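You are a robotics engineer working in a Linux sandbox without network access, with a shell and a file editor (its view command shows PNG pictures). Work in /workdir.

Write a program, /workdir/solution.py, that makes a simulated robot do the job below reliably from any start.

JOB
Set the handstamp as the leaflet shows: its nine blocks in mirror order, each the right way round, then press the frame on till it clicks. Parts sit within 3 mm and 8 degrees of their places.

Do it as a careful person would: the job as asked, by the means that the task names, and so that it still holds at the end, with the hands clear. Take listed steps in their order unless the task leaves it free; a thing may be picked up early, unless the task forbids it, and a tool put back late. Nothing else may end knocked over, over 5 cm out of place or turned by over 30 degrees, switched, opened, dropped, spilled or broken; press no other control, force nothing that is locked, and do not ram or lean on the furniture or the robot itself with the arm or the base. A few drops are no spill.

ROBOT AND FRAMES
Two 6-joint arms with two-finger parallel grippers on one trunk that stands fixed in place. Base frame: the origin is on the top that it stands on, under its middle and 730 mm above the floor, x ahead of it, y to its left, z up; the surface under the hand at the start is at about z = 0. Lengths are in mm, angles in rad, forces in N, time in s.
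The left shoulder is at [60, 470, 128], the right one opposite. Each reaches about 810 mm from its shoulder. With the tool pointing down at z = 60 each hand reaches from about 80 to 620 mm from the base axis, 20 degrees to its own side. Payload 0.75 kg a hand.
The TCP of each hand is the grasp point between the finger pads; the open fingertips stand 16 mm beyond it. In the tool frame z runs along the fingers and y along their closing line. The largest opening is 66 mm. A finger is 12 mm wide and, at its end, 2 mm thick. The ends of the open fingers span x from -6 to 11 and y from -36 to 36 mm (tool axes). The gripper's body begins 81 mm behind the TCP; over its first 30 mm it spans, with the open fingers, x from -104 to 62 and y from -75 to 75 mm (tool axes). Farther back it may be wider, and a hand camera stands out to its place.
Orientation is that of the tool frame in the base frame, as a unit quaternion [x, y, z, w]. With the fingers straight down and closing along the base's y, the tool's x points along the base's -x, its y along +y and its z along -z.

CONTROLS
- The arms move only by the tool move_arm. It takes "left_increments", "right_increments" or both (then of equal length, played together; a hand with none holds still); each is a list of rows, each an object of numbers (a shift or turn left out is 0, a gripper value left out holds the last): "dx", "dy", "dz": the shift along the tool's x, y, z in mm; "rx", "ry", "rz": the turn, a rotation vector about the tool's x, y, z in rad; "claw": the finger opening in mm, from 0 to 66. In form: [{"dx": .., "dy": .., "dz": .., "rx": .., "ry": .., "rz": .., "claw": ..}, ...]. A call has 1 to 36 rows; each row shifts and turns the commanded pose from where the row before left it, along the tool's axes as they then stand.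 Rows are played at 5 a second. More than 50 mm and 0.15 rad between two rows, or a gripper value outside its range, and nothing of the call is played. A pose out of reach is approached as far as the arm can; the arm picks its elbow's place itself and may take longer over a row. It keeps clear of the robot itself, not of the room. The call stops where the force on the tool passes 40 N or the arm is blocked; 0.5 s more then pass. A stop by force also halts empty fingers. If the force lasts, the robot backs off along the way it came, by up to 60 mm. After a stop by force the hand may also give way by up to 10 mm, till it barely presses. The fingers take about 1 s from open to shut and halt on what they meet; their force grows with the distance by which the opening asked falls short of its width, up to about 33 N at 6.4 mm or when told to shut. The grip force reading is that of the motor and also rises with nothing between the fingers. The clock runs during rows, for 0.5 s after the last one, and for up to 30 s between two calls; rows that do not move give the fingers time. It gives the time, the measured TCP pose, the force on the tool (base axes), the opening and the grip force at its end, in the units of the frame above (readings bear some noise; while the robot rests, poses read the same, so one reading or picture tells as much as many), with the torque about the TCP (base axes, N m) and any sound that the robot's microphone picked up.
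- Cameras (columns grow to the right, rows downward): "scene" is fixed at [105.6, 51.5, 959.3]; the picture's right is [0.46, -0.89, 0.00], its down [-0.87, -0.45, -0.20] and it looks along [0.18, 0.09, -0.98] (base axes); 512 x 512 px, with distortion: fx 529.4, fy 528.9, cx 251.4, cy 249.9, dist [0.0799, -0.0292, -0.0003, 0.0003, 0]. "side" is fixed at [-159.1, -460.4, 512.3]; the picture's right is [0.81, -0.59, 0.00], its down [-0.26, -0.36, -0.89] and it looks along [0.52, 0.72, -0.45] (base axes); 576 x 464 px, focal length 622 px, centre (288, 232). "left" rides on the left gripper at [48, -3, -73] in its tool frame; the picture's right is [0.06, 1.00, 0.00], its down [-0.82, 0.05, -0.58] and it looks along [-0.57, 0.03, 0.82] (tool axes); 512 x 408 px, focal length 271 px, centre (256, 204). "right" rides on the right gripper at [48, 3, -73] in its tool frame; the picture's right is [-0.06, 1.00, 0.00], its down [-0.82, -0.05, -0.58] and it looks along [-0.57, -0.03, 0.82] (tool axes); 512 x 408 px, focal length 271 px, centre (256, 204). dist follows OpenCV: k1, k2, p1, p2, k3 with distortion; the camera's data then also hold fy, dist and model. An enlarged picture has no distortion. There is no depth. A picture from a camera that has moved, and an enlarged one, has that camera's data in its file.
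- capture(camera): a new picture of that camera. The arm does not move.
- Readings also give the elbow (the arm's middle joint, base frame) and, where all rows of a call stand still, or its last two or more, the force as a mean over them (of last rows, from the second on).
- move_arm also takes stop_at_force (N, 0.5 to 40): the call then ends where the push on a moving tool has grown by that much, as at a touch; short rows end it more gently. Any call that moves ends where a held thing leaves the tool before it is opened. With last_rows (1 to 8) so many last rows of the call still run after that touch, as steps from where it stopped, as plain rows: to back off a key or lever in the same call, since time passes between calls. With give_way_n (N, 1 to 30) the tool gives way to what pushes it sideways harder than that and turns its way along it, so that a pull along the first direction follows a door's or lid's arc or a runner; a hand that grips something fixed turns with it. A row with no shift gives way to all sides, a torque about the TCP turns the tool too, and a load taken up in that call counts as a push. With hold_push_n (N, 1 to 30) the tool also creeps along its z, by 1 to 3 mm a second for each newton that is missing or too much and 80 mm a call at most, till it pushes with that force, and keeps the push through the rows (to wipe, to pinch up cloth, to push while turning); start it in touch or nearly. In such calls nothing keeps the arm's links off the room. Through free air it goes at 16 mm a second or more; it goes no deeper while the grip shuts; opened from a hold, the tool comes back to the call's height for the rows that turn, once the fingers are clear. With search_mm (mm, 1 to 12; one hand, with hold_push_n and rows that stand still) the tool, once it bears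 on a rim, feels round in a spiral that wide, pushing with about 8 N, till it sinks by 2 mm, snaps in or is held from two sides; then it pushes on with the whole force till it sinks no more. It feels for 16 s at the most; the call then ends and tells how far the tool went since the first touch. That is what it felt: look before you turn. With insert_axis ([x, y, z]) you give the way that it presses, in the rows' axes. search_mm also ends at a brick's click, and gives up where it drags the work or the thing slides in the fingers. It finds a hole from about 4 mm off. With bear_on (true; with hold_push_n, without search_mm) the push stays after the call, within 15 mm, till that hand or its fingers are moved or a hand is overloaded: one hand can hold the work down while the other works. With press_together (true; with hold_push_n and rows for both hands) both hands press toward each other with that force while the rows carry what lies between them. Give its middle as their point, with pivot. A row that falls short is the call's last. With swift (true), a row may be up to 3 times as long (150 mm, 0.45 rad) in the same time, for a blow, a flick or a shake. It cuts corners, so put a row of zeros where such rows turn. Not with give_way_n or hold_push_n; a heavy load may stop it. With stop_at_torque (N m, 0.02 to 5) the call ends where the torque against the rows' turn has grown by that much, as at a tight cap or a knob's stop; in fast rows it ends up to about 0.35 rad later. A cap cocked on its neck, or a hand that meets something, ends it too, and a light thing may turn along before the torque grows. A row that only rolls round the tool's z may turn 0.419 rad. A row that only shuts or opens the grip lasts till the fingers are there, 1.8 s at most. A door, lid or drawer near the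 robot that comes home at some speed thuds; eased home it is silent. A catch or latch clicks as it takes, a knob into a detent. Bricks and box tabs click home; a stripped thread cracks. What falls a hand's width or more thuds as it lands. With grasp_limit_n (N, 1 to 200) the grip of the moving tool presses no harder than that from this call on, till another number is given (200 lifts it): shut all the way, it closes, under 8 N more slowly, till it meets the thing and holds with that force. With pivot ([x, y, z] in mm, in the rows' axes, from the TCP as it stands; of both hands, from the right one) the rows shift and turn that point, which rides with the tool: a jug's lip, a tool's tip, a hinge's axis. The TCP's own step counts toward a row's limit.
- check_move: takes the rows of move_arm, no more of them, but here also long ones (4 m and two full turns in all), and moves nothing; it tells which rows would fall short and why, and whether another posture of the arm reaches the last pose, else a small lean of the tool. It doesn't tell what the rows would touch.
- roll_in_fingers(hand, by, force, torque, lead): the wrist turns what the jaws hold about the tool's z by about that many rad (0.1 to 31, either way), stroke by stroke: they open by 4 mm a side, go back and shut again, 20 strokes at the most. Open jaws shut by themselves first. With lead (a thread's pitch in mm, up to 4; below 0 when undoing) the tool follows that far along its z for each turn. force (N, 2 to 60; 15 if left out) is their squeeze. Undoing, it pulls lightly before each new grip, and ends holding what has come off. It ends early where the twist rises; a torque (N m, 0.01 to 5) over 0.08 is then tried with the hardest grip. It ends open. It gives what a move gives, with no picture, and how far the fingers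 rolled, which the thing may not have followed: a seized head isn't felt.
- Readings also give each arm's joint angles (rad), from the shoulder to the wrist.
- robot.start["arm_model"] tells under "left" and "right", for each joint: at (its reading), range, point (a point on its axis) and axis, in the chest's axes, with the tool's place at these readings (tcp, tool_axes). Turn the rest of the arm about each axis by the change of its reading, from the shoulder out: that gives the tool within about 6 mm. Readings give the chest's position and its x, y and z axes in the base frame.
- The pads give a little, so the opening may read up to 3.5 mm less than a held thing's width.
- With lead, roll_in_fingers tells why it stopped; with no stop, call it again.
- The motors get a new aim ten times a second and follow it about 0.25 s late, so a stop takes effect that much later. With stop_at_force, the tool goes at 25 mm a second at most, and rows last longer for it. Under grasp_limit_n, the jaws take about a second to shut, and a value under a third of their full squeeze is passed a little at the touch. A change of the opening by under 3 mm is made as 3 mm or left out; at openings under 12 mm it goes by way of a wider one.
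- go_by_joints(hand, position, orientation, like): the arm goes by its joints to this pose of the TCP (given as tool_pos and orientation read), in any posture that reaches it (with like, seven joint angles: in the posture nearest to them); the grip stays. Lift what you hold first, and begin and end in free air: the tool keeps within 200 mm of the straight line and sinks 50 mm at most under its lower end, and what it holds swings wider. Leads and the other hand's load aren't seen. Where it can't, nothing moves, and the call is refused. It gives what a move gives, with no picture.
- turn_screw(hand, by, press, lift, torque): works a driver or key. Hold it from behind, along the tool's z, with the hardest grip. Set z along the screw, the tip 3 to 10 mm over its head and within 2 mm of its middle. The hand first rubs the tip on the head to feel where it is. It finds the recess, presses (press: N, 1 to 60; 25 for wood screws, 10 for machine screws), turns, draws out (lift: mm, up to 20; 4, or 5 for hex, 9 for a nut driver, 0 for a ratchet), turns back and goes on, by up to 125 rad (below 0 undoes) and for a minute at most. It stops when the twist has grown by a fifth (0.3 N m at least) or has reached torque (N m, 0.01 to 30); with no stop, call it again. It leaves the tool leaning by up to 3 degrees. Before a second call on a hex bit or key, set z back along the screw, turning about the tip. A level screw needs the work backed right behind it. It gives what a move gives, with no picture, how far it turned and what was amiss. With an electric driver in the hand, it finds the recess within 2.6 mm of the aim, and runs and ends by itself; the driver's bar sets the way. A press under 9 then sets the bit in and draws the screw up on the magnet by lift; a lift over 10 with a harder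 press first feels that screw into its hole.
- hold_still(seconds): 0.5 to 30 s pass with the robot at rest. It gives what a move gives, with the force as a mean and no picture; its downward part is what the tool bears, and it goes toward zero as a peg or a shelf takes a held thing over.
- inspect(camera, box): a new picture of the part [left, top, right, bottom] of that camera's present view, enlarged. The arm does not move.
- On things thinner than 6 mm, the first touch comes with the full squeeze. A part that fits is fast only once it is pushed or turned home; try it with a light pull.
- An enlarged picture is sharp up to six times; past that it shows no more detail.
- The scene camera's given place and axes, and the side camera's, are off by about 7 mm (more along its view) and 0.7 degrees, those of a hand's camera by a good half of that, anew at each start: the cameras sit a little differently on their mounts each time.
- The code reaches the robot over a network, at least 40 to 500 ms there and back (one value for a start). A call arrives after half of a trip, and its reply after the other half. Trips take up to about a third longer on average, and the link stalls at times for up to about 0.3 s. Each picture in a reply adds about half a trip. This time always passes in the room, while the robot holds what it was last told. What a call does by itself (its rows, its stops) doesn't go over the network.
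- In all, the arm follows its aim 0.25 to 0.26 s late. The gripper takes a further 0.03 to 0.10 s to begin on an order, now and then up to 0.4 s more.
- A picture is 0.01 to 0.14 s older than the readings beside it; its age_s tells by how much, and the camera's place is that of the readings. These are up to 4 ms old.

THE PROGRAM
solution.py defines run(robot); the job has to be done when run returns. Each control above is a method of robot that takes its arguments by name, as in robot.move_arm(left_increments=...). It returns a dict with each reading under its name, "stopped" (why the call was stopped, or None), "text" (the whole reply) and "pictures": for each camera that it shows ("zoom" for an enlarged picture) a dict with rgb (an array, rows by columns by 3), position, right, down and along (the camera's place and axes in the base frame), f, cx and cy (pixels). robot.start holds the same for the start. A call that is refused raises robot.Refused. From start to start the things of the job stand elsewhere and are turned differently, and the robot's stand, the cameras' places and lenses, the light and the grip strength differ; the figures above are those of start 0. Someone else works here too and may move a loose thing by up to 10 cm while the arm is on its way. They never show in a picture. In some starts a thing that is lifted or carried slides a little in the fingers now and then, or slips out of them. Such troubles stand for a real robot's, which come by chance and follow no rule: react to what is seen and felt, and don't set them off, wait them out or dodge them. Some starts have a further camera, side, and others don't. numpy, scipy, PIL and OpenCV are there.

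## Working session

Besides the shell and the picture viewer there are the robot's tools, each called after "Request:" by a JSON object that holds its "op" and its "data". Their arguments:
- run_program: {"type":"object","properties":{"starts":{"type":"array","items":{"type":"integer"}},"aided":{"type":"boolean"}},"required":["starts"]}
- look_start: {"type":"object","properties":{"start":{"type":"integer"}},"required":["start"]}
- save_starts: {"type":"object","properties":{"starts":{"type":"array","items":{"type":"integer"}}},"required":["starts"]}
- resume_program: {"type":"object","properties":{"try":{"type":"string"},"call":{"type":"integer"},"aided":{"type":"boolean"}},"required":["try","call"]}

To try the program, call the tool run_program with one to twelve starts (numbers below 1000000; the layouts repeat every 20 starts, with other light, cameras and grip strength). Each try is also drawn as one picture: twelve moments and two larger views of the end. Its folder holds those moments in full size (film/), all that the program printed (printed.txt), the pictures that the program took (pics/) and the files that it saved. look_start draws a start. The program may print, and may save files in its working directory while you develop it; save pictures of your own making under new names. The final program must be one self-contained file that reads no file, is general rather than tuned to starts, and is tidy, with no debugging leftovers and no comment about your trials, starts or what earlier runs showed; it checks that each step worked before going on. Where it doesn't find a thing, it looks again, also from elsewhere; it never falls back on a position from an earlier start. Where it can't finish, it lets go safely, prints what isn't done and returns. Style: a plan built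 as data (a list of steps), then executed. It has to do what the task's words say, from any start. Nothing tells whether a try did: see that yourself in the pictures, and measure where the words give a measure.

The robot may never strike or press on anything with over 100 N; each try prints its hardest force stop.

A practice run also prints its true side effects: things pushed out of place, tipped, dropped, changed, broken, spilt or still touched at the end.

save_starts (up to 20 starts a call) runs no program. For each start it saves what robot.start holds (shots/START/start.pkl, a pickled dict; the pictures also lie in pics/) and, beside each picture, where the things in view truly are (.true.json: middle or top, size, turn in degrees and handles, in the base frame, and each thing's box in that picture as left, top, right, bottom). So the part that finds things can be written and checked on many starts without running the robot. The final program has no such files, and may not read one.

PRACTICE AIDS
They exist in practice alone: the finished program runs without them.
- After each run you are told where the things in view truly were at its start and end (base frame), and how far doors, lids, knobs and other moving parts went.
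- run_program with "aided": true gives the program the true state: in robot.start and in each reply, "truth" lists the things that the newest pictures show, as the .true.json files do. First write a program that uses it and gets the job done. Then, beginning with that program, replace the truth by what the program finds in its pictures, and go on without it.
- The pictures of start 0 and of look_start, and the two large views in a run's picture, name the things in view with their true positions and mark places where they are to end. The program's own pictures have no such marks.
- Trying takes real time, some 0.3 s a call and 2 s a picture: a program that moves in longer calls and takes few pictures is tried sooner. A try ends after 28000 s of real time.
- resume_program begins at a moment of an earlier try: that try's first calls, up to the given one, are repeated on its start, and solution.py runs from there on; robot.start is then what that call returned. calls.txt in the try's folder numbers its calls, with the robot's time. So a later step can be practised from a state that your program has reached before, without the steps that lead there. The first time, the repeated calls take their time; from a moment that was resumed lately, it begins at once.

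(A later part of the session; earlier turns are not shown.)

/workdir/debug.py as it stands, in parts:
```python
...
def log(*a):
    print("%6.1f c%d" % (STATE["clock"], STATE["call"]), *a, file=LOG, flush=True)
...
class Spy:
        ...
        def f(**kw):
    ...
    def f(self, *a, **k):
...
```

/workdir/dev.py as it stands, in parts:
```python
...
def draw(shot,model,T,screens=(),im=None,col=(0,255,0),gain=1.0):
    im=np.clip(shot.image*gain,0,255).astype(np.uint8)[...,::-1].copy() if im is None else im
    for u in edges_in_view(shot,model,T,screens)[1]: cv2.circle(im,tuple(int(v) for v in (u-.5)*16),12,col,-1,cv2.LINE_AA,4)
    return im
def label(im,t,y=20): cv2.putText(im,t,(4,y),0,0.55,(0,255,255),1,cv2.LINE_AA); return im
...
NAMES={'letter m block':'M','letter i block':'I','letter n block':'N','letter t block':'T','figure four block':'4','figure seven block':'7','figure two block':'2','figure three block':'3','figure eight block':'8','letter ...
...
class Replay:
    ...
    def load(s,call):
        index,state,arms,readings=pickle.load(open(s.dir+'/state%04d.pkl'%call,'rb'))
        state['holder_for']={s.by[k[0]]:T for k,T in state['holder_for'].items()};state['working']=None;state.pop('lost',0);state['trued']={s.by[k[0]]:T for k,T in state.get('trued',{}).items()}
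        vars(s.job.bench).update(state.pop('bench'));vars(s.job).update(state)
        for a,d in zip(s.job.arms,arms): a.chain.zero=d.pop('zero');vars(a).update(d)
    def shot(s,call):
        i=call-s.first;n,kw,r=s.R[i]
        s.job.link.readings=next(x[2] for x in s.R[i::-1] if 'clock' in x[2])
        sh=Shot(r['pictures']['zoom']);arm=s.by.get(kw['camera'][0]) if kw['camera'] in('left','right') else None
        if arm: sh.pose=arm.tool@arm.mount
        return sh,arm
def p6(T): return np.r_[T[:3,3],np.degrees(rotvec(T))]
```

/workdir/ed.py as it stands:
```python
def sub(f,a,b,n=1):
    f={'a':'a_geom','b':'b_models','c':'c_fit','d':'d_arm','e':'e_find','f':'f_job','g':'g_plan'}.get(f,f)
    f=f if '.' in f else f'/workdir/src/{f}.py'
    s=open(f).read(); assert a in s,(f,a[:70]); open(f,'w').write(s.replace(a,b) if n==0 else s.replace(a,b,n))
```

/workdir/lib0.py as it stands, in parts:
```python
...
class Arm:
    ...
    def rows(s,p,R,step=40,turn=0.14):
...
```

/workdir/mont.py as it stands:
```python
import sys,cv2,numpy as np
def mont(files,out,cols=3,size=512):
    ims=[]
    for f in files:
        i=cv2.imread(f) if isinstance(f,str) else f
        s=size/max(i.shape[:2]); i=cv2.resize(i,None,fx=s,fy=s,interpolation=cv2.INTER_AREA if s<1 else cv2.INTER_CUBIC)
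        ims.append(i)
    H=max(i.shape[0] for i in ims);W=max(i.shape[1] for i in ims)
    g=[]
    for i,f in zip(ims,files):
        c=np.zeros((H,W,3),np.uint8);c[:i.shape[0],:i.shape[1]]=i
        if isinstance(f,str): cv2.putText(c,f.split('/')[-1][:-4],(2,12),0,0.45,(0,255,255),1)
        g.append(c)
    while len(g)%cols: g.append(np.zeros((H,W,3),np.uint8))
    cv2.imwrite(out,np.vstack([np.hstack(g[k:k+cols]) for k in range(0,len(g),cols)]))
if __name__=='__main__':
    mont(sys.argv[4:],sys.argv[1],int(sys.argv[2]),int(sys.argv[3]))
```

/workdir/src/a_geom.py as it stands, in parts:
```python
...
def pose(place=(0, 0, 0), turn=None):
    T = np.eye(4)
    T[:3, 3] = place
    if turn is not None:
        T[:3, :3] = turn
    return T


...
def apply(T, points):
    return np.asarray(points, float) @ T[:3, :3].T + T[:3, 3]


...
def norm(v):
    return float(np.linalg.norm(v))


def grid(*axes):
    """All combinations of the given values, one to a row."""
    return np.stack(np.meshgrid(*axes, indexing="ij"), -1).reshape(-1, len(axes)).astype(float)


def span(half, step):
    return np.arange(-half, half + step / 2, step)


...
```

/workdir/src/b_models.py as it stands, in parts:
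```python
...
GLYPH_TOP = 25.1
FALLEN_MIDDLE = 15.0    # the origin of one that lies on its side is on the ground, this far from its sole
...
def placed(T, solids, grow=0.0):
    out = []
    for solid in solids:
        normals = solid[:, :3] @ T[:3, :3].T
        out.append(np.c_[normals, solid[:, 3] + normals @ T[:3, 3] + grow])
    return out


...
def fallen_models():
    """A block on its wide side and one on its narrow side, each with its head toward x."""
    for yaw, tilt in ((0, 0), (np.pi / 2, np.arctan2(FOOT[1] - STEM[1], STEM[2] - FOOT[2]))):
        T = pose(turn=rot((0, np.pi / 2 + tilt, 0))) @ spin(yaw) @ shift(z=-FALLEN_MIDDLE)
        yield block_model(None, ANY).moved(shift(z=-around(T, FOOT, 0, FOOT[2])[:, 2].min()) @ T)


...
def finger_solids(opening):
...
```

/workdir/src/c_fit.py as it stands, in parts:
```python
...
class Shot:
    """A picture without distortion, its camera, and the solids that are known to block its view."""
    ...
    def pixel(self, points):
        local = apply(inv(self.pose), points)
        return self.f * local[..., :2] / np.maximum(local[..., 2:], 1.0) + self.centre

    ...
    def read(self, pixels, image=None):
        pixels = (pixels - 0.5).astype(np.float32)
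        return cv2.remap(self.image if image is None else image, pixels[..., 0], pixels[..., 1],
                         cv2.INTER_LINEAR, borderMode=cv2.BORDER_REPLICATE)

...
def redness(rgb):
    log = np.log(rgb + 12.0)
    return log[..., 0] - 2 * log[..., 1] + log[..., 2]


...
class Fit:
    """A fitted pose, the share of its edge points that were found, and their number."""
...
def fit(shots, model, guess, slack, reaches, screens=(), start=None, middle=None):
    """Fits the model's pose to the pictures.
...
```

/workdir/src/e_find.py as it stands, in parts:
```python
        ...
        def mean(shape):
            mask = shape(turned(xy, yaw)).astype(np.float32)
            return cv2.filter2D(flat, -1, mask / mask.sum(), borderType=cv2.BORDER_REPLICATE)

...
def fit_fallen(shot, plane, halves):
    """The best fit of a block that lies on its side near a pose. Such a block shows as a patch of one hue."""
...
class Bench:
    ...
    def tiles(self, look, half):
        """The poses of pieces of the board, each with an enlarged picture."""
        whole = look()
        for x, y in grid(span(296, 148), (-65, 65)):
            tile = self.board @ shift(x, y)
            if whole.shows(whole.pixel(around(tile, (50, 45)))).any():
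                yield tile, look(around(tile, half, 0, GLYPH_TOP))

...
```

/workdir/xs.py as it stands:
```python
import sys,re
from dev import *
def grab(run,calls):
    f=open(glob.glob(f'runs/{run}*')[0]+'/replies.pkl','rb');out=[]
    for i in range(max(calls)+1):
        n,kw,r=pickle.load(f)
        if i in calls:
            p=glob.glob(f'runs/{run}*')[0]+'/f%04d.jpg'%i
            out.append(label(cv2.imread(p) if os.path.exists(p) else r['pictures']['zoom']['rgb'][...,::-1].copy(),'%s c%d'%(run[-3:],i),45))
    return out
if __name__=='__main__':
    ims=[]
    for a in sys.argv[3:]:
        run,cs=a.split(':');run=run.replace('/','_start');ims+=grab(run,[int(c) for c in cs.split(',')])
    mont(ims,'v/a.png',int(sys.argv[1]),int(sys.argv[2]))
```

```bash
cd /workdir && sed -n 224,420p runs/028_start105/log.txt | grep -v "approach\| sink " | cut -c1-190
```

```text
 470.1 c299 TRUTH I [ 340. -202.   18.  -35.   87.]
 473.3 c301 TRUTH I [ 340. -201.   17.  -22.   89.]
 476.1 c302 TRUTH I [ 341. -201.   16.   79.   90.]
 476.1 c302   grip 23.0 (22.8, 0.1) 
 478.5 c303 > pick r a fallen block 25 20
 488.9 c306   sight_fallen r 25 d [-10.67   5.62  15.04  -0.49   0.26   0.38] tip [66.27 -7.44 99.91  0.8  31.23  0.08] t_fallen:0.93/0.00/111
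 493.1 c308   sight_fallen r 10 d [ 5.27  1.53 -4.25  0.84  0.09 -0.31] tip [-4.9  -0.57 38.43 -1.   31.45 -0.09] t_fallen:0.91/0.00/69
 497.9 c311   sight_fallen r 8 d [ 1.42  1.83 -2.73 -1.42 -3.7  -0.52] tip [ 2.74 -1.7  25.29  1.21 35.06  0.8 ] t_fallen:0.96/0.00/94
 502.8 c314   sight_fallen r 8 d [ 0.44 -1.3   0.38  0.71 -4.52  0.31] tip [ 1.68  1.35 22.48 -0.42 35.96 -0.74] t_fallen:0.89/0.00/88
 508.0 c317   sight_fallen r 8 d [ 0.15 -1.56  0.54  0.64  0.95  1.28] tip [-0.88  1.12 22.23 -0.55 30.5  -1.29] t_fallen:0.87/0.00/76
 512.7 c320   sight_fallen r 8 d [ 0.22  0.64 -1.25  1.43 -4.18 -1.82] tip [ 2.12  1.05 23.52 -1.56 35.85  1.37] t_fallen:0.87/0.00/87
 518.4 c323   sight_fallen r 8 d [ 1.03 -2.28  1.17 -0.41  0.28  0.09] tip [-1.4   1.44 21.59  0.37 31.29  0.09] t_fallen:0.69/0.00/59
 523.0 c326   sight_fallen r 8 d [-0.17  0.19 -1.77  0.03 -3.38  0.82] tip [ 0.33 -0.85 24.9   0.08 35.01 -0.64] t_fallen:0.79/0.00/77
 528.5 c328 TRUTH I [ 338. -201.   17.    7.   90.]
 528.5 c328   grip 0 20 (18.0, 18.3) 
 530.8 c329 TRUTH I [ 340. -202.   41.    4.   90.]
 530.8 c329   gauge r held [ 0.    0.    4.7   0.   31.51  0.  ] 
 530.8 c329 > put_down r
 533.6 c330 TRUTH I [ 342. -205.  116.   -5.   90.]
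 537.2 c331 TRUTH I [ 343. -205.  126.  -87.   28.]
 537.2 c331   gauge r held [ 0.    0.    4.7   0.   31.51  0.  ] 
 540.0 c332 TRUTH I [ 343. -203.   51.  -86.   28.]
 541.8 c333 TRUTH I [ 338. -201.   50.  -86.   28.]
 543.7 c334 TRUTH I [ 344. -205.   43.  -86.   28.]
 546.9 c336 TRUTH I [ 344. -204.   39.  -86.   28.]
 548.4 c337 TRUTH I [ 344. -204.   36.  -86.   28.]
 550.0 c338 TRUTH I [ 344. -205.   32.  -86.   28.]
 551.6 c339 TRUTH I [ 344. -205.   30.  -86.   28.]
 553.1 c340 TRUTH I [ 344. -205.   28.  -86.   28.]
 554.7 c341 TRUTH I [ 344. -204.   24.  -86.   28.]
 556.3 c342 TRUTH I [ 345. -204.   24.  -86.   25.]
 558.7 c343 TRUTH I [ 346. -212.   16.  -24.   90.]
 558.7 c343   grip 27.0 (27.2, 0.1) 
 572.4 c362   take_stock H [202.57  25.5  -89.77] seated M | 7[202, 171, -55] A[186, 284, -75] 2[275, 303, -150] T[192, 243, -30] 3[260, 77, 170] 8[228, -200, 30] N[207, -146, -55] 4[281, -1
 572.4 c362 > find_fallen
 572.4 c374   find_fallen [366.59 358.62  10.     0.     0.   -89.08] 
 572.4 c374 > stand_up
 572.4 c374   plan_fallen left [0.  0.  3.5 0.  0.  0. ] 
 572.4 c374   free_spot a fallen block [311.91 185.95 -89.77] 
 572.4 c374 > pick l a fallen block 25 20
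 606.4 c376   sight_fallen l 25 d [ 31.32  -3.    12.89  -0.06   2.63 178.94] tip [  31.32   -0.38   97.45    0.02   -3.16 -179.02] t_fallen:0.88/0.00/77
 606.4 c376 SETBACK pick the part is not where it was 
 606.4 c376 > let_go
 612.2 c377 > prepare
 612.2 c392   take_stock H [202.57  25.5  -89.77] seated M | 7[202, 171, -55] A[186, 284, -75] 2[275, 303, -150] T[192, 243, -30] 4[281, -185, 55] 3[260, 77, 170] 8[228, -200, 30] N[207, -14
 612.2 c392 > true_arms
 612.2 c392 > set_block M
 612.2 c392 > set_block I
 612.2 c392 > find_fallen
 612.2 c404   find_fallen [366.58 358.62  10.     0.     0.   -89.27] 
 612.2 c404 > stand_up
 612.2 c404   plan_fallen left [0.  0.  3.5 0.  0.  0. ] 
 612.2 c404   free_spot a fallen block [311.91 185.95 -89.77] 
 612.2 c404 > pick l a fallen block 25 20
 646.9 c406   sight_fallen l 25 d [ 31.19  -2.63  12.75  -0.42   0.3  179.24] tip [  31.62   -1.79   96.89    0.43   -0.72 -179.25] t_fallen:0.86/0.00/79
 646.9 c406 SETBACK pick the part is not where it was 
 646.9 c406 > let_go
 652.8 c407 > prepare
 652.8 c422   take_stock H [202.57  25.5  -89.77] seated M | 7[202, 171, -55] A[186, 285, -75] 2[275, 303, -150] T[192, 242, -30] 3[260, 77, 170] 8[228, -200, 30] N[207, -146, -55] 4[281, -1
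 652.8 c422 > true_arms
 652.8 c422 > set_block M
 652.8 c422 > set_block I
 652.8 c422 > find_fallen
 652.8 c434   find_fallen [366.58 358.62  10.     0.     0.   -89.28] 
 652.8 c434 > stand_up
 652.8 c434   plan_fallen left [0.  0.  3.5 0.  0.  0. ] 
 652.8 c434   free_spot a fallen block [311.91 185.95 -89.77] 
 652.8 c434 > pick l a fallen block 25 20
 687.4 c436   sight_fallen l 25 d [ 31.45  -2.77  12.82  -0.43   2.36 179.23] tip [  30.52    0.23   96.48    0.79   -2.45 -179.2 ] t_fallen:0.89/0.00/79
 687.4 c436 SETBACK pick the part is not where it was 
 687.4 c436 > let_go
 693.2 c437 END real 635
```

```bash
cd /workdir && python3 xs.py 4 400 028/105:245,247,374,376,323,326 028/101:126,158; grep -n "find_fallen\|sight_fallen\|DROP\|SETBACK" runs/028_start102/log.txt | cut -c1-170 | head -70
```

```text
36:  90.8 c64 DROP M 0.07
37:  90.8 c64 SETBACK seat_block test drop 
43:  96.5 c82 > find_fallen
44:  96.5 c94   find_fallen None 
46: 177.1 c160 SETBACK search M is not found 
48: 187.5 c162 > find_fallen
49: 187.5 c173   find_fallen [445.26 109.66  10.     0.     0.   128.31] 
55: 203.8 c175 SETBACK sight_fallen the fallen block is not where it was 
56: 206.0 c177 SETBACK sight_fallen the fallen block is not where it was 
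57: 208.1 c179 SETBACK sight_fallen the fallen block is not where it was 
58: 208.1 c179 SETBACK pick the part is not where it was 
64: 217.7 c197 > find_fallen
65: 217.7 c209   find_fallen [350.26 303.19  10.     0.     0.    16.8 ] 
70: 241.4 c211   sight_fallen l 25 d [-1.67 -4.51  0.28  0.51 -1.03  0.59] tip [  5.7    4.82 109.71  -0.49   0.84  -0.53] t_fallen:0.99/0.00/109
71: 244.8 c213   sight_fallen l 10 d [-2.44 -0.96  0.71  2.38  4.82 -0.6 ] tip [-0.53  0.74 35.09 -2.61 -5.17  0.19] t_fallen:0.81/0.00/92
73: 251.1 c217   sight_fallen l 8 d [ 21.11 -25.     0.6    0.    -0.   128.65] tip [  30.75   -0.62   20.93   -0.15    0.19 -128.5 ] t_fallen:0.00/0.00/0
74: 251.1 c217 SETBACK approach a place is out of reach 
80: 259.3 c235 > find_fallen
81: 259.3 c247   find_fallen [349.6  302.51  10.     0.     0.    17.74] 
86: 284.4 c249   sight_fallen l 25 d [-0.93 -4.02 -0.26 -0.45 -1.5  -0.5 ] tip [  3.18   2.82 110.14   0.34   1.53   0.46] t_fallen:0.98/0.00/110
87: 287.8 c251   sight_fallen l 10 d [-1.6  -1.37  0.77  1.41  4.24 -0.2 ] tip [-2.77  2.11 33.06 -1.3  -4.15  0.33] t_fallen:0.82/0.00/94
89: 292.3 c254   sight_fallen l 8 d [-0.96  0.01 -0.19  1.35  2.79  0.1 ] tip [ 1.14 -0.02 22.06 -1.22 -2.93 -0.31] t_fallen:0.79/0.00/90
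91: 296.9 c257   sight_fallen l 8 d [-0.18 -0.17  0.9  -0.1   1.25 -0.23] tip [-0.57  0.2  18.87 -0.01 -1.32  0.21] t_fallen:0.75/0.00/86
116: 335.3 c274   sight_fallen l 25 d [-1.72  0.07  5.08  0.86  0.31 -2.38] tip [ 57.35   3.16 106.45  -1.74  31.06   2.03] t_fallen:0.92/0.00/110
117: 339.4 c276   sight_fallen l 10 d [-0.37 -0.49  1.95 -1.18  1.5   0.21] tip [-0.81 -1.6  30.04  0.85 30.51  0.13] t_fallen:0.71/0.00/54
119: 344.1 c279   sight_fallen l 8 d [ 0.03 -0.32 -1.41 -1.52  1.64  0.33] tip [-0.47 -0.85 23.81  1.51 29.95  0.23] t_fallen:0.79/0.00/59
214: 495.5 c373 DROP I 0.39
215: 495.5 c373 SETBACK seat_block test drop 
296: 628.4 c455 DROP N 1.0
297: 628.4 c455 SETBACK seat_block test drop 
305: 637.1 c472 > find_fallen
306: 637.1 c484   find_fallen None 
308: 721.3 c550 SETBACK search N is not found 
310: 731.5 c552 > find_fallen
311: 731.5 c563   find_fallen [442.68 118.43  10.     0.     0.   129.16] 
317: 749.3 c565 SETBACK sight_fallen the fallen block is not where it was 
318: 751.8 c567 SETBACK sight_fallen the fallen block is not where it was 
319: 754.3 c569 SETBACK sight_fallen the fallen block is not where it was 
320: 754.3 c569 SETBACK pick the part is not where it was 
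328: 764.2 c586 > find_fallen
329: 764.2 c598   find_fallen None 
331: 847.4 c664 SETBACK search N is not found 
333: 857.9 c666 > find_fallen
334: 857.9 c677   find_fallen [ 438.48  113.62   10.     -0.     -0.   -179.14] 
340: 874.0 c679 SETBACK sight_fallen the fallen block is not where it was 
341: 877.0 c681 SETBACK sight_fallen the fallen block is not where it was 
342: 879.4 c683   sight_fallen l 25 d [-44.43  34.4    3.02  -0.01   0.01  99.39] tip [ -53.92 -102.81   95.68   16.47  -17.73   79.04] t_fallen:1.00/0.00/3
343: 879.4 c683 SETBACK pick the part is not where it was 
351: 887.2 c700 > find_fallen
352: 887.2 c712   find_fallen None 
354: 970.7 c778 SETBACK search N is not found 
356: 981.0 c780 > find_fallen
357: 981.0 c791   find_fallen None 
358:1003.2 c793 > find_fallen
359:1003.2 c803   find_fallen [316.34  14.    10.     0.     0.    89.43] 
365:1029.9 c807   sight_fallen l 25 d [  -0.29   -4.5    19.66    0.6    -0.05 -178.13] tip [  0.87  -4.01  89.01  -0.22   0.13 177.75] t_fallen:0.60/0.00/42
366:1029.9 c807 SETBACK pick the part is not where it was 
374:1040.4 c824 > find_fallen
375:1040.4 c836   find_fallen None 
377:1122.3 c902 SETBACK search N is not found 
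379:1132.5 c904 > find_fallen
380:1132.5 c915   find_fallen None 
381:1152.5 c917 > find_fallen
382:1152.5 c927   find_fallen [315.78  20.3   10.     0.     0.    90.03] 
388:1176.6 c931   sight_fallen l 25 d [-23.39 -19.74 -53.43  -2.62   1.99  -0.51] tip [ 18.54  11.7  162.93   2.71  -2.32   0.69] t_fallen:0.69/0.00/77
389:1176.6 c931 SETBACK pick the part is not where it was 
```

View /workdir/v/a.png

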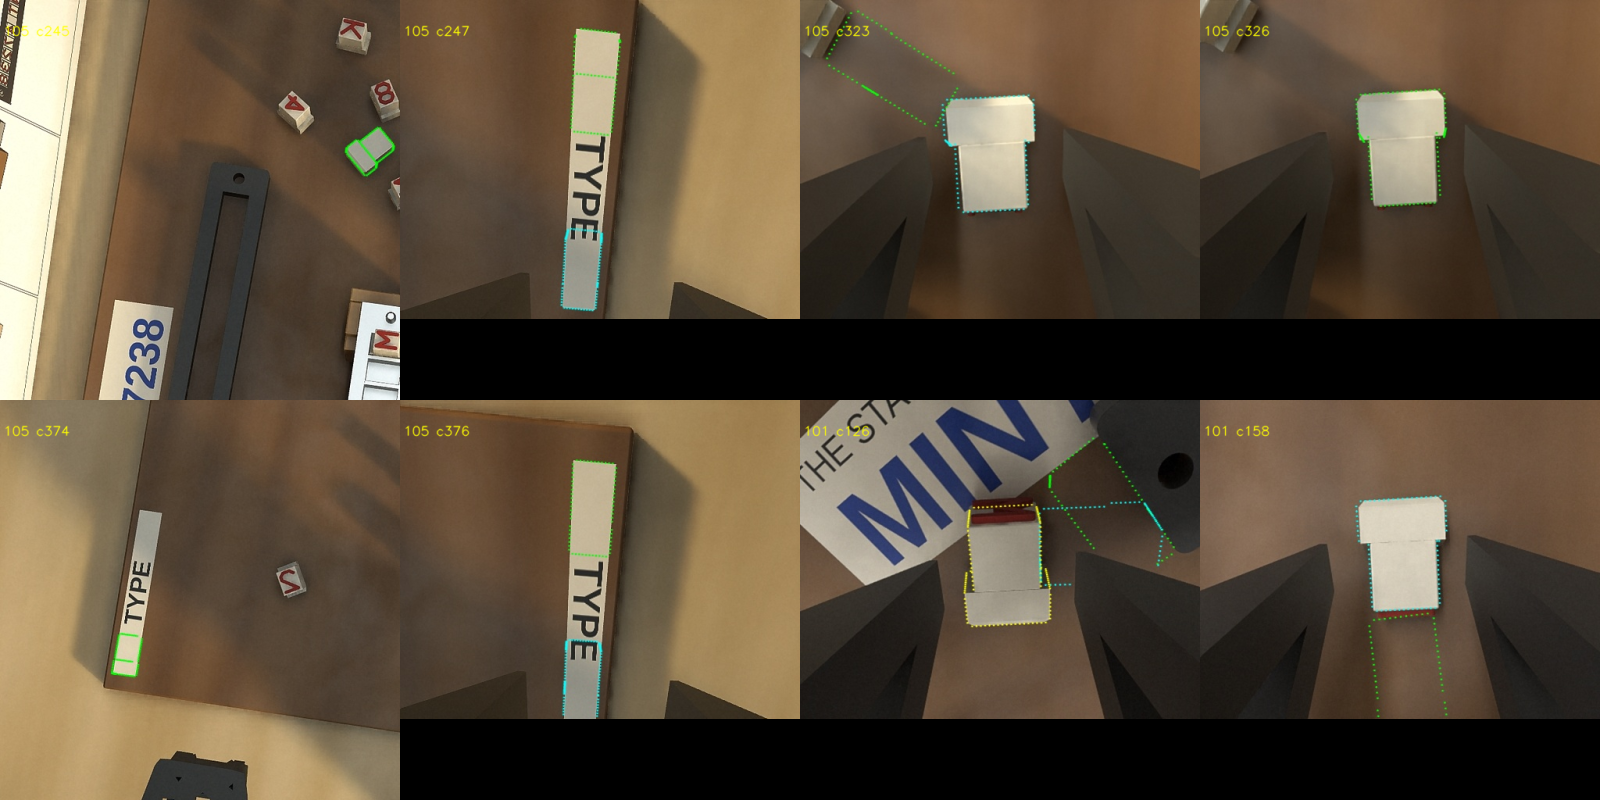

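```bash
cd /workdir && nproc && cat > t_fd.py <<'EOF'
# collect every picture that fit_fallen saw in run 028, with plane, halves and the true fallen blocks
from dev import *
import re
out=[]
for run in ('028_start101','028_start102','028_start105'):
    d='runs/'+run;RP=Replay(run);R=RP.R
    L=open(d+'/log.txt').read().split('\n')
    states=sorted(int(f[-8:-4]) for f in glob.glob(d+'/state*.pkl'))
    truth={};T_at={}
    for i,(n,kw,r) in enumerate(R):
        for t in r.get('truth') or (): truth[t['name']]=t
        T_at[i]={NAMES[k]:np.array(t['centre']) for k,t in truth.items() if k in NAMES and t.get('tilt',0)>60}
    a=None
    for l in L:
        w=l.split()
        if len(w)<3: continue
        c=int(w[1][1:]) if w[1][0]=='c' and w[1][1:].isdigit() else 0
        if '> find_fallen' in l: a=c
        elif w[2]=='find_fallen':
            RP.load(max(s for s in states if s<=a));b=RP.job.bench
            calls=[i for i in range(a+1,c+1) if R[i][0]=='inspect']
            it=iter(calls)
            def look(p=None):
                i=next(it);s=RP.shot(i)[0];s.call=i;return s
            half=(100,100)
            try: views=[(b.holder,look()),*b.tiles(look,half)]
            except StopIteration: print('short',run,a);continue
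            for plane,s in views:
                s.image=s.image.astype(np.uint8);out.append(dict(run=run[-3:],call=s.call,group=a,cam=R[s.call][1]['camera'],shot=vars(s),plane=plane,half=half,truth=T_at[a]))
        elif 'sight_fallen' in l:
            RP.load(max(s for s in states if s<=c));s,arm=RP.shot(c);s.screens=placed(arm.tool,finger_solids(arm.opening),0.7)
            s.image=s.image.astype(np.uint8)
            out.append(dict(run=run[-3:],call=c,group=None,cam=R[c][1]['camera'],shot=vars(s),truth=T_at[c],log=l,tool=arm.tool))
pickle.dump(out,open('hc/fallen.pkl','wb'));print(len(out))
EOF
python3 t_fd.py
```

```text
2
274
```

```bash
cd /workdir && python3 - <<'EOF'
from ed import sub
sub('e','''    xs, ys, best = span(halves[0], 0.5), span(halves[1], 0.5), Fit(None)
    head = grid(GLYPH_TOP - FALLEN_MIDDLE + span(1, 0.5), span(6, 0.5), (6, 9, 12))
''','''    xs, ys, best = span(halves[0], 0.5), span(halves[1], 0.5), Fit(None)
    head = grid(GLYPH_TOP - FALLEN_MIDDLE + span(1, 0.5), span(6, 0.5), (6, 9, 12))
    beyond = grid((-19, 14), (0, 15), span(6, 0.5))[:, (0, 2, 1)].reshape(4, -1, 3)
''')
sub('e','''            seen = fit([patches], model, rough, (5, 5, 8, 0.02, 0.02, 0.15), (2.5, 1.5, 0.9))
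            seen.found += 0.15 * (redness(shot.read(shot.pixel(apply(seen.pose, head))[None])).max() > 0.5)
            if seen.found > max(best.found, 0.75):
                best = Fit(fit([shot], model, seen.pose, (2, 2, 4, 0.02, 0.02, 0.05), (0.8, 0.5)).pose, seen.found)
''','''            seen = fit([patches], model, rough, (5, 5, 8, 0.003, 0.003, 0.15), (2.5, 1.5, 0.9))
            red = redness(shot.read(shot.pixel(apply(seen.pose, head))[None])).max()
            goes_on = (patches.read(shot.pixel(apply(seen.pose, beyond)))[..., 0] > 50).mean(1).reshape(2, 2).min(1).max()
            CANDS.append((seen.found, seen.count, red, goes_on, hue, seen.pose, model))
            seen.found += 0.15 * (red > 0.5) - 0.4 * goes_on
            if seen.found > max(best.found, 0.75) and seen.count > 40:
                best = Fit(fit([shot], model, seen.pose, (2, 2, 4, 0.003, 0.003, 0.05), (0.8, 0.5)).pose, seen.found)
''')
EOF
cat > t_fe.py <<'EOF'
import dev
from dev import *
from multiprocessing import Pool
D=pickle.load(open('hc/fallen.pkl','rb'))
def mk(d):
    s=Shot.__new__(Shot);vars(s).update(d['shot']);s.image=s.image.astype(np.float32);return s
def one(d):
    dev.CANDS=[];s=mk(d);fit_fallen(s,d['plane'],d['half']);return [c[:6] for c in dev.CANDS]
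if __name__=='__main__':
    S=[d for d in D if d['group']]
    with Pool(2) as p: C=p.map(one,S)
    pickle.dump(C,open('hc/cands.pkl','wb'))
EOF
time OMP_NUM_THREADS=1 python3 t_fe.py
cat > t_ff.py <<'EOF'
from t_fe import *
S=[d for d in D if d['group']];C=pickle.load(open('hc/cands.pkl','rb'))
G=collections.defaultdict(list)
for d,c in zip(S,C): G[d['run'],d['group'],d['cam']]+= [(d,x) for x in c]
for k,v in G.items():
    if not v: print(k,'none');continue
    tr=v[0][0]['truth'];rows=[]
    for d,(f,n,red,go,hue,T) in v:
        ok=any(norm(T[:2,3]-t[:2])<42 for t in tr.values());rows.append((ok,f+0.15*(red>0.5)-0.4*go,'c%d f%.2f n%d r%.2f g%.2f h%.2f %s'%(d['call'],f,n,red,go,hue,p6(T)[[0,1,2,5]].round()),n))
    print(k,{a:b.round().tolist() for a,b in tr.items()})
    for ok in (True,False):
        for r in sorted([r for r in rows if r[0]==ok and r[3]>40],key=lambda r:-r[1])[:1]: print('    ',ok,'%.2f'%r[1],r[2])
EOF
python3 t_ff.py
```

```text
('101', 110, 'scene') {'M': [395.0, -13.0, 16.0]}
     True 0.79 c118 f0.67 n84 r0.86 g0.08 h-0.20 [401. -23.  27. -33.]
     False 0.60 c119 f0.45 n56 r0.83 g0.00 h-0.40 [ 285. -181.    7.  -92.]
('102', 82, 'scene') {'M': [333.0, 295.0, 16.0]}
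     True 0.71 c86 f0.56 n69 r0.78 g0.00 h-0.10 [352. 308.  -3.  17.]
     False 0.54 c83 f0.59 n74 r0.06 g0.12 h-0.35 [208.  -4.  63.  91.]
('102', 162, 'left') {'M': [333.0, 295.0, 16.0]}
     True 0.60 c166 f0.60 n75 r0.41 g0.00 h-0.15 [324. 293.  17.  18.]
     False 0.61 c165 f0.61 n66 r-0.04 g0.00 h-0.30 [263. 317.  -9. -80.]
('102', 197, 'scene') {'M': [333.0, 295.0, 16.0]}
     True 0.74 c201 f0.59 n73 r0.78 g0.00 h-0.15 [351. 305.   5.  17.]
     False 0.69 c205 f0.69 n44 r0.06 g0.00 h-0.40 [371. -44.   7. 180.]
('102', 235, 'scene') {'M': [333.0, 295.0, 16.0]}
     True 0.71 c239 f0.56 n69 r0.78 g0.00 h-0.15 [350. 305.   7.  17.]
     False 0.58 c240 f0.58 n62 r0.05 g0.00 h-0.40 [ 200.  103.   11. -175.]
('102', 472, 'scene') {'N': [105.0, 14.0, 9.0]}
     False 0.61 c479 f0.64 n80 r-0.02 g0.08 h-0.45 [168. -36.  12.  89.]
('102', 552, 'left') {'N': [105.0, 14.0, 9.0]}
     False 0.72 c555 f0.72 n77 r-0.04 g0.00 h-0.30 [263. 319. -12. -80.]
('102', 586, 'scene') {'N': [105.0, 14.0, 9.0]}
     False 0.59 c593 f0.62 n78 r-0.03 g0.08 h-0.45 [168. -37.   8.  90.]
('102', 666, 'left') {'N': [105.0, 14.0, 9.0]}
     False 0.61 c673 f0.61 n67 r-0.00 g0.00 h-0.05 [320.  47.  10. 180.]
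('102', 700, 'scene') {'N': [105.0, 14.0, 9.0]}
     False 0.55 c703 f0.55 n54 r0.05 g0.00 h-0.35 [ 218.  248.    3. -100.]
('102', 780, 'left') {'N': [105.0, 14.0, 9.0]}
     False 0.67 c783 f0.67 n72 r-0.03 g0.00 h-0.30 [263. 320. -13. -80.]
('102', 793, 'right') {'N': [105.0, 14.0, 9.0]}
     False 0.67 c799 f0.73 n72 r0.01 g0.16 h-0.45 [338. -52.  22. -91.]
('102', 824, 'scene') {'N': [105.0, 14.0, 9.0]}
     False 0.63 c833 f0.65 n81 r-0.04 g0.04 h-0.45 [168. -37.  11.  90.]
('102', 904, 'left') {'N': [105.0, 14.0, 9.0]}
     False 0.69 c907 f0.69 n74 r-0.04 g0.00 h-0.30 [263. 318. -10. -80.]
('102', 917, 'right') {'N': [105.0, 14.0, 9.0]}
     False 0.57 c924 f0.55 n42 r0.74 g0.32 h-0.35 [ 245. -165.   11.   36.]
('105', 81, 'scene') {'M': [307.0, 252.0, 16.0]}
     True 1.10 c86 f0.95 n73 r0.87 g0.00 h-0.20 [ 284.  236.   41. -151.]
     False 0.65 c89 f0.65 n81 r0.04 g0.00 h-0.20 [ 313.  -51.   11. -177.]
('105', 233, 'scene') {'I': [249.0, -152.0, 16.0]}
     True 0.84 c242 f0.69 n85 r0.60 g0.00 h-0.10 [ 230. -171.   12. -133.]
     False 0.66 c241 f0.57 n70 r0.94 g0.16 h-0.30 [430.  98.   8.  -4.]
('105', 263, 'scene') {'I': [249.0, -152.0, 16.0]}
     True 0.82 c272 f0.67 n83 r0.64 g0.00 h-0.10 [ 230. -171.   11. -133.]
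     False 0.60 c271 f0.56 n68 r0.84 g0.28 h-0.30 [430.  98.   7.  -2.]
('105', 362, 'scene') {'I': [346.0, -212.0, 16.0]}
     True 0.55 c374 f0.55 n66 r0.19 g0.00 h-0.15 [ 330. -232.   12.  -88.]
     False 0.66 c370 f0.66 n83 r0.03 g0.00 h-0.20 [ 312.  -53.   12. -177.]
('105', 392, 'scene') {'I': [346.0, -212.0, 16.0]}
     True 0.62 c404 f0.62 n75 r0.23 g0.00 h-0.15 [ 330. -233.   12.  -88.]
     False 0.65 c402 f0.50 n62 r0.80 g0.00 h-0.30 [ 237. -198.   10.  -74.]
('105', 422, 'scene') {'I': [346.0, -212.0, 16.0]}
     True 0.60 c434 f0.60 n73 r0.21 g0.00 h-0.15 [ 330. -234.   11.  -88.]
     False 0.66 c432 f0.66 n65 r0.03 g0.00 h-0.30 [ 236. -195.    9.  108.]
real	2m21.602s
user	4m34.135s
sys	0m0.488s
```

```bash
cd /workdir && cat > t_fg.py <<'EOF'
from t_fe import *
S=[d for d in D if d['group']];C=pickle.load(open('hc/cands.pkl','rb'))
G=collections.defaultdict(list);M=list(fallen_models());ims=[]
for d,c in zip(S,C):
    s=mk(d)
    for x in c:
        if x[0]>0.4 and x[1]>40:
            F,m=max(((fit([s],m,x[5],(2,2,4,.003,.003,.05),(0.8,0.5)),m) for m in M),key=lambda f:f[0].found)
            G[d['run'],d['group'],d['cam']].append((d,x,F,m))
for k,v in G.items():
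    tr=v[0][0]['truth'];rows=[]
    for d,(f,n,red,go,hue,T),F,m in v:
        ok=any(norm(T[:2,3]-t[:2])<42 for t in tr.values());rows.append((ok,f+F.found+0.15*(red>0.5)-0.4*go,'c%d f%.2f F%.2f n%d r%.2f g%.2f h%.2f %s'%(d['call'],f,F.found,n,red,go,hue,p6(T)[[0,1,2,5]].round()),d,F,m))
    print(k,{a:b.round().tolist() for a,b in tr.items()})
    for ok in (True,False):
        for r in sorted([r for r in rows if r[0]==ok],key=lambda r:-r[1])[:1]:
            print('    ',ok,'%.2f'%r[1],r[2]);s=mk(r[3]);im=draw(s,r[5],r[4].pose);u=s.pixel(r[4].pose[:3,3]).astype(int)
            im=np.pad(im,((70,70),(70,70),(0,0)))[u[1]:u[1]+140,u[0]:u[0]+140]
            if im.shape[:2]==(140,140): ims.append(label(cv2.resize(im,(220,220)),'%s %d %s'%(k[0],r[3]['call'],ok)))
mont(ims,'v/a.png',7,220)
EOF
OMP_NUM_THREADS=1 python3 t_fg.py
```

```text
('101', 110, 'scene') {'M': [395.0, -13.0, 16.0]}
     True 1.42 c118 f0.67 F0.63 n84 r0.86 g0.08 h-0.20 [401. -23.  27. -33.]
     False 1.01 c119 f0.45 F0.41 n56 r0.83 g0.00 h-0.40 [ 285. -181.    7.  -92.]
('102', 82, 'scene') {'M': [333.0, 295.0, 16.0]}
     True 1.40 c86 f0.56 F0.69 n69 r0.78 g0.00 h-0.10 [352. 308.  -3.  17.]
     False 0.96 c86 f0.51 F0.48 n50 r0.06 g0.08 h-0.20 [401. 376.   8. -88.]
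('102', 162, 'left') {'M': [333.0, 295.0, 16.0]}
     True 1.36 c166 f0.60 F0.76 n75 r0.41 g0.00 h-0.15 [324. 293.  17.  18.]
     False 1.17 c165 f0.61 F0.56 n66 r-0.04 g0.00 h-0.30 [263. 317.  -9. -80.]
('102', 197, 'scene') {'M': [333.0, 295.0, 16.0]}
     True 1.38 c201 f0.54 F0.69 n67 r0.79 g0.00 h-0.10 [352. 309.  -4.  17.]
     False 1.16 c205 f0.69 F0.47 n44 r0.06 g0.00 h-0.40 [371. -44.   7. 180.]
('102', 235, 'scene') {'M': [333.0, 295.0, 16.0]}
     True 1.39 c239 f0.55 F0.69 n68 r0.77 g0.00 h-0.10 [352. 309.  -4.  17.]
     False 0.96 c239 f0.51 F0.48 n50 r0.04 g0.08 h-0.20 [401. 376.   8. -88.]
('102', 472, 'scene') {'N': [105.0, 14.0, 9.0]}
     False 1.08 c479 f0.64 F0.47 n80 r-0.02 g0.08 h-0.45 [168. -36.  12.  89.]
('102', 552, 'left') {'N': [105.0, 14.0, 9.0]}
     False 1.29 c555 f0.72 F0.57 n77 r-0.04 g0.00 h-0.30 [263. 319. -12. -80.]
('102', 586, 'scene') {'N': [105.0, 14.0, 9.0]}
     False 1.14 c594 f0.66 F0.58 n42 r0.04 g0.24 h-0.10 [ 376.  -31.   11. -179.]
('102', 666, 'left') {'N': [105.0, 14.0, 9.0]}
     False 1.08 c673 f0.61 F0.47 n67 r-0.00 g0.00 h-0.05 [320.  47.  10. 180.]
('102', 700, 'scene') {'N': [105.0, 14.0, 9.0]}
     False 1.08 c707 f0.54 F0.58 n67 r-0.03 g0.08 h-0.45 [167. -37.   6.  90.]
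('102', 780, 'left') {'N': [105.0, 14.0, 9.0]}
     False 1.25 c783 f0.67 F0.57 n72 r-0.03 g0.00 h-0.30 [263. 320. -13. -80.]
('102', 793, 'right') {'N': [105.0, 14.0, 9.0]}
     False 1.07 c799 f0.73 F0.40 n72 r0.01 g0.16 h-0.45 [338. -52.  22. -91.]
('102', 824, 'scene') {'N': [105.0, 14.0, 9.0]}
     False 1.09 c831 f0.64 F0.48 n80 r-0.03 g0.08 h-0.45 [167. -37.   8.  90.]
('102', 904, 'left') {'N': [105.0, 14.0, 9.0]}
     False 1.18 c907 f0.69 F0.49 n74 r-0.04 g0.00 h-0.30 [263. 318. -10. -80.]
('102', 917, 'right') {'N': [105.0, 14.0, 9.0]}
     False 0.95 c921 f0.53 F0.42 n52 r0.01 g0.00 h0.05 [435. 134.   9. -79.]
('105', 81, 'scene') {'M': [307.0, 252.0, 16.0]}
     True 2.05 c86 f0.95 F0.95 n73 r0.87 g0.00 h-0.20 [ 284.  236.   41. -151.]
     False 1.06 c89 f0.65 F0.42 n81 r0.04 g0.00 h-0.20 [ 313.  -51.   11. -177.]
('105', 233, 'scene') {'I': [249.0, -152.0, 16.0]}
     True 1.71 c242 f0.69 F0.87 n85 r0.60 g0.00 h-0.10 [ 230. -171.   12. -133.]
     False 1.07 c237 f0.76 F0.69 n71 r-0.05 g0.96 h-0.25 [366. 359.  12. -88.]
('105', 263, 'scene') {'I': [249.0, -152.0, 16.0]}
     True 1.67 c272 f0.67 F0.85 n83 r0.64 g0.00 h-0.10 [ 230. -171.   11. -133.]
     False 1.12 c271 f0.56 F0.53 n68 r0.84 g0.28 h-0.30 [430.  98.   7.  -2.]
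('105', 362, 'scene') {'I': [346.0, -212.0, 16.0]}
     True 1.21 c374 f0.55 F0.66 n66 r0.19 g0.00 h-0.15 [ 330. -232.   12.  -88.]
     False 1.18 c370 f0.54 F0.57 n66 r0.96 g0.20 h-0.30 [430.  98.   5.  -2.]
('105', 392, 'scene') {'I': [346.0, -212.0, 16.0]}
     True 1.12 c404 f0.62 F0.50 n75 r0.23 g0.00 h-0.15 [ 330. -233.   12.  -88.]
     False 1.20 c400 f0.57 F0.56 n69 r0.92 g0.20 h-0.30 [430.  98.   6.  -2.]
('105', 422, 'scene') {'I': [346.0, -212.0, 16.0]}
     True 1.08 c434 f0.60 F0.48 n73 r0.21 g0.00 h-0.15 [ 330. -234.   11.  -88.]
     False 1.16 c426 f0.80 F0.74 n76 r-0.05 g0.96 h-0.25 [366. 358.  13. -88.]
```

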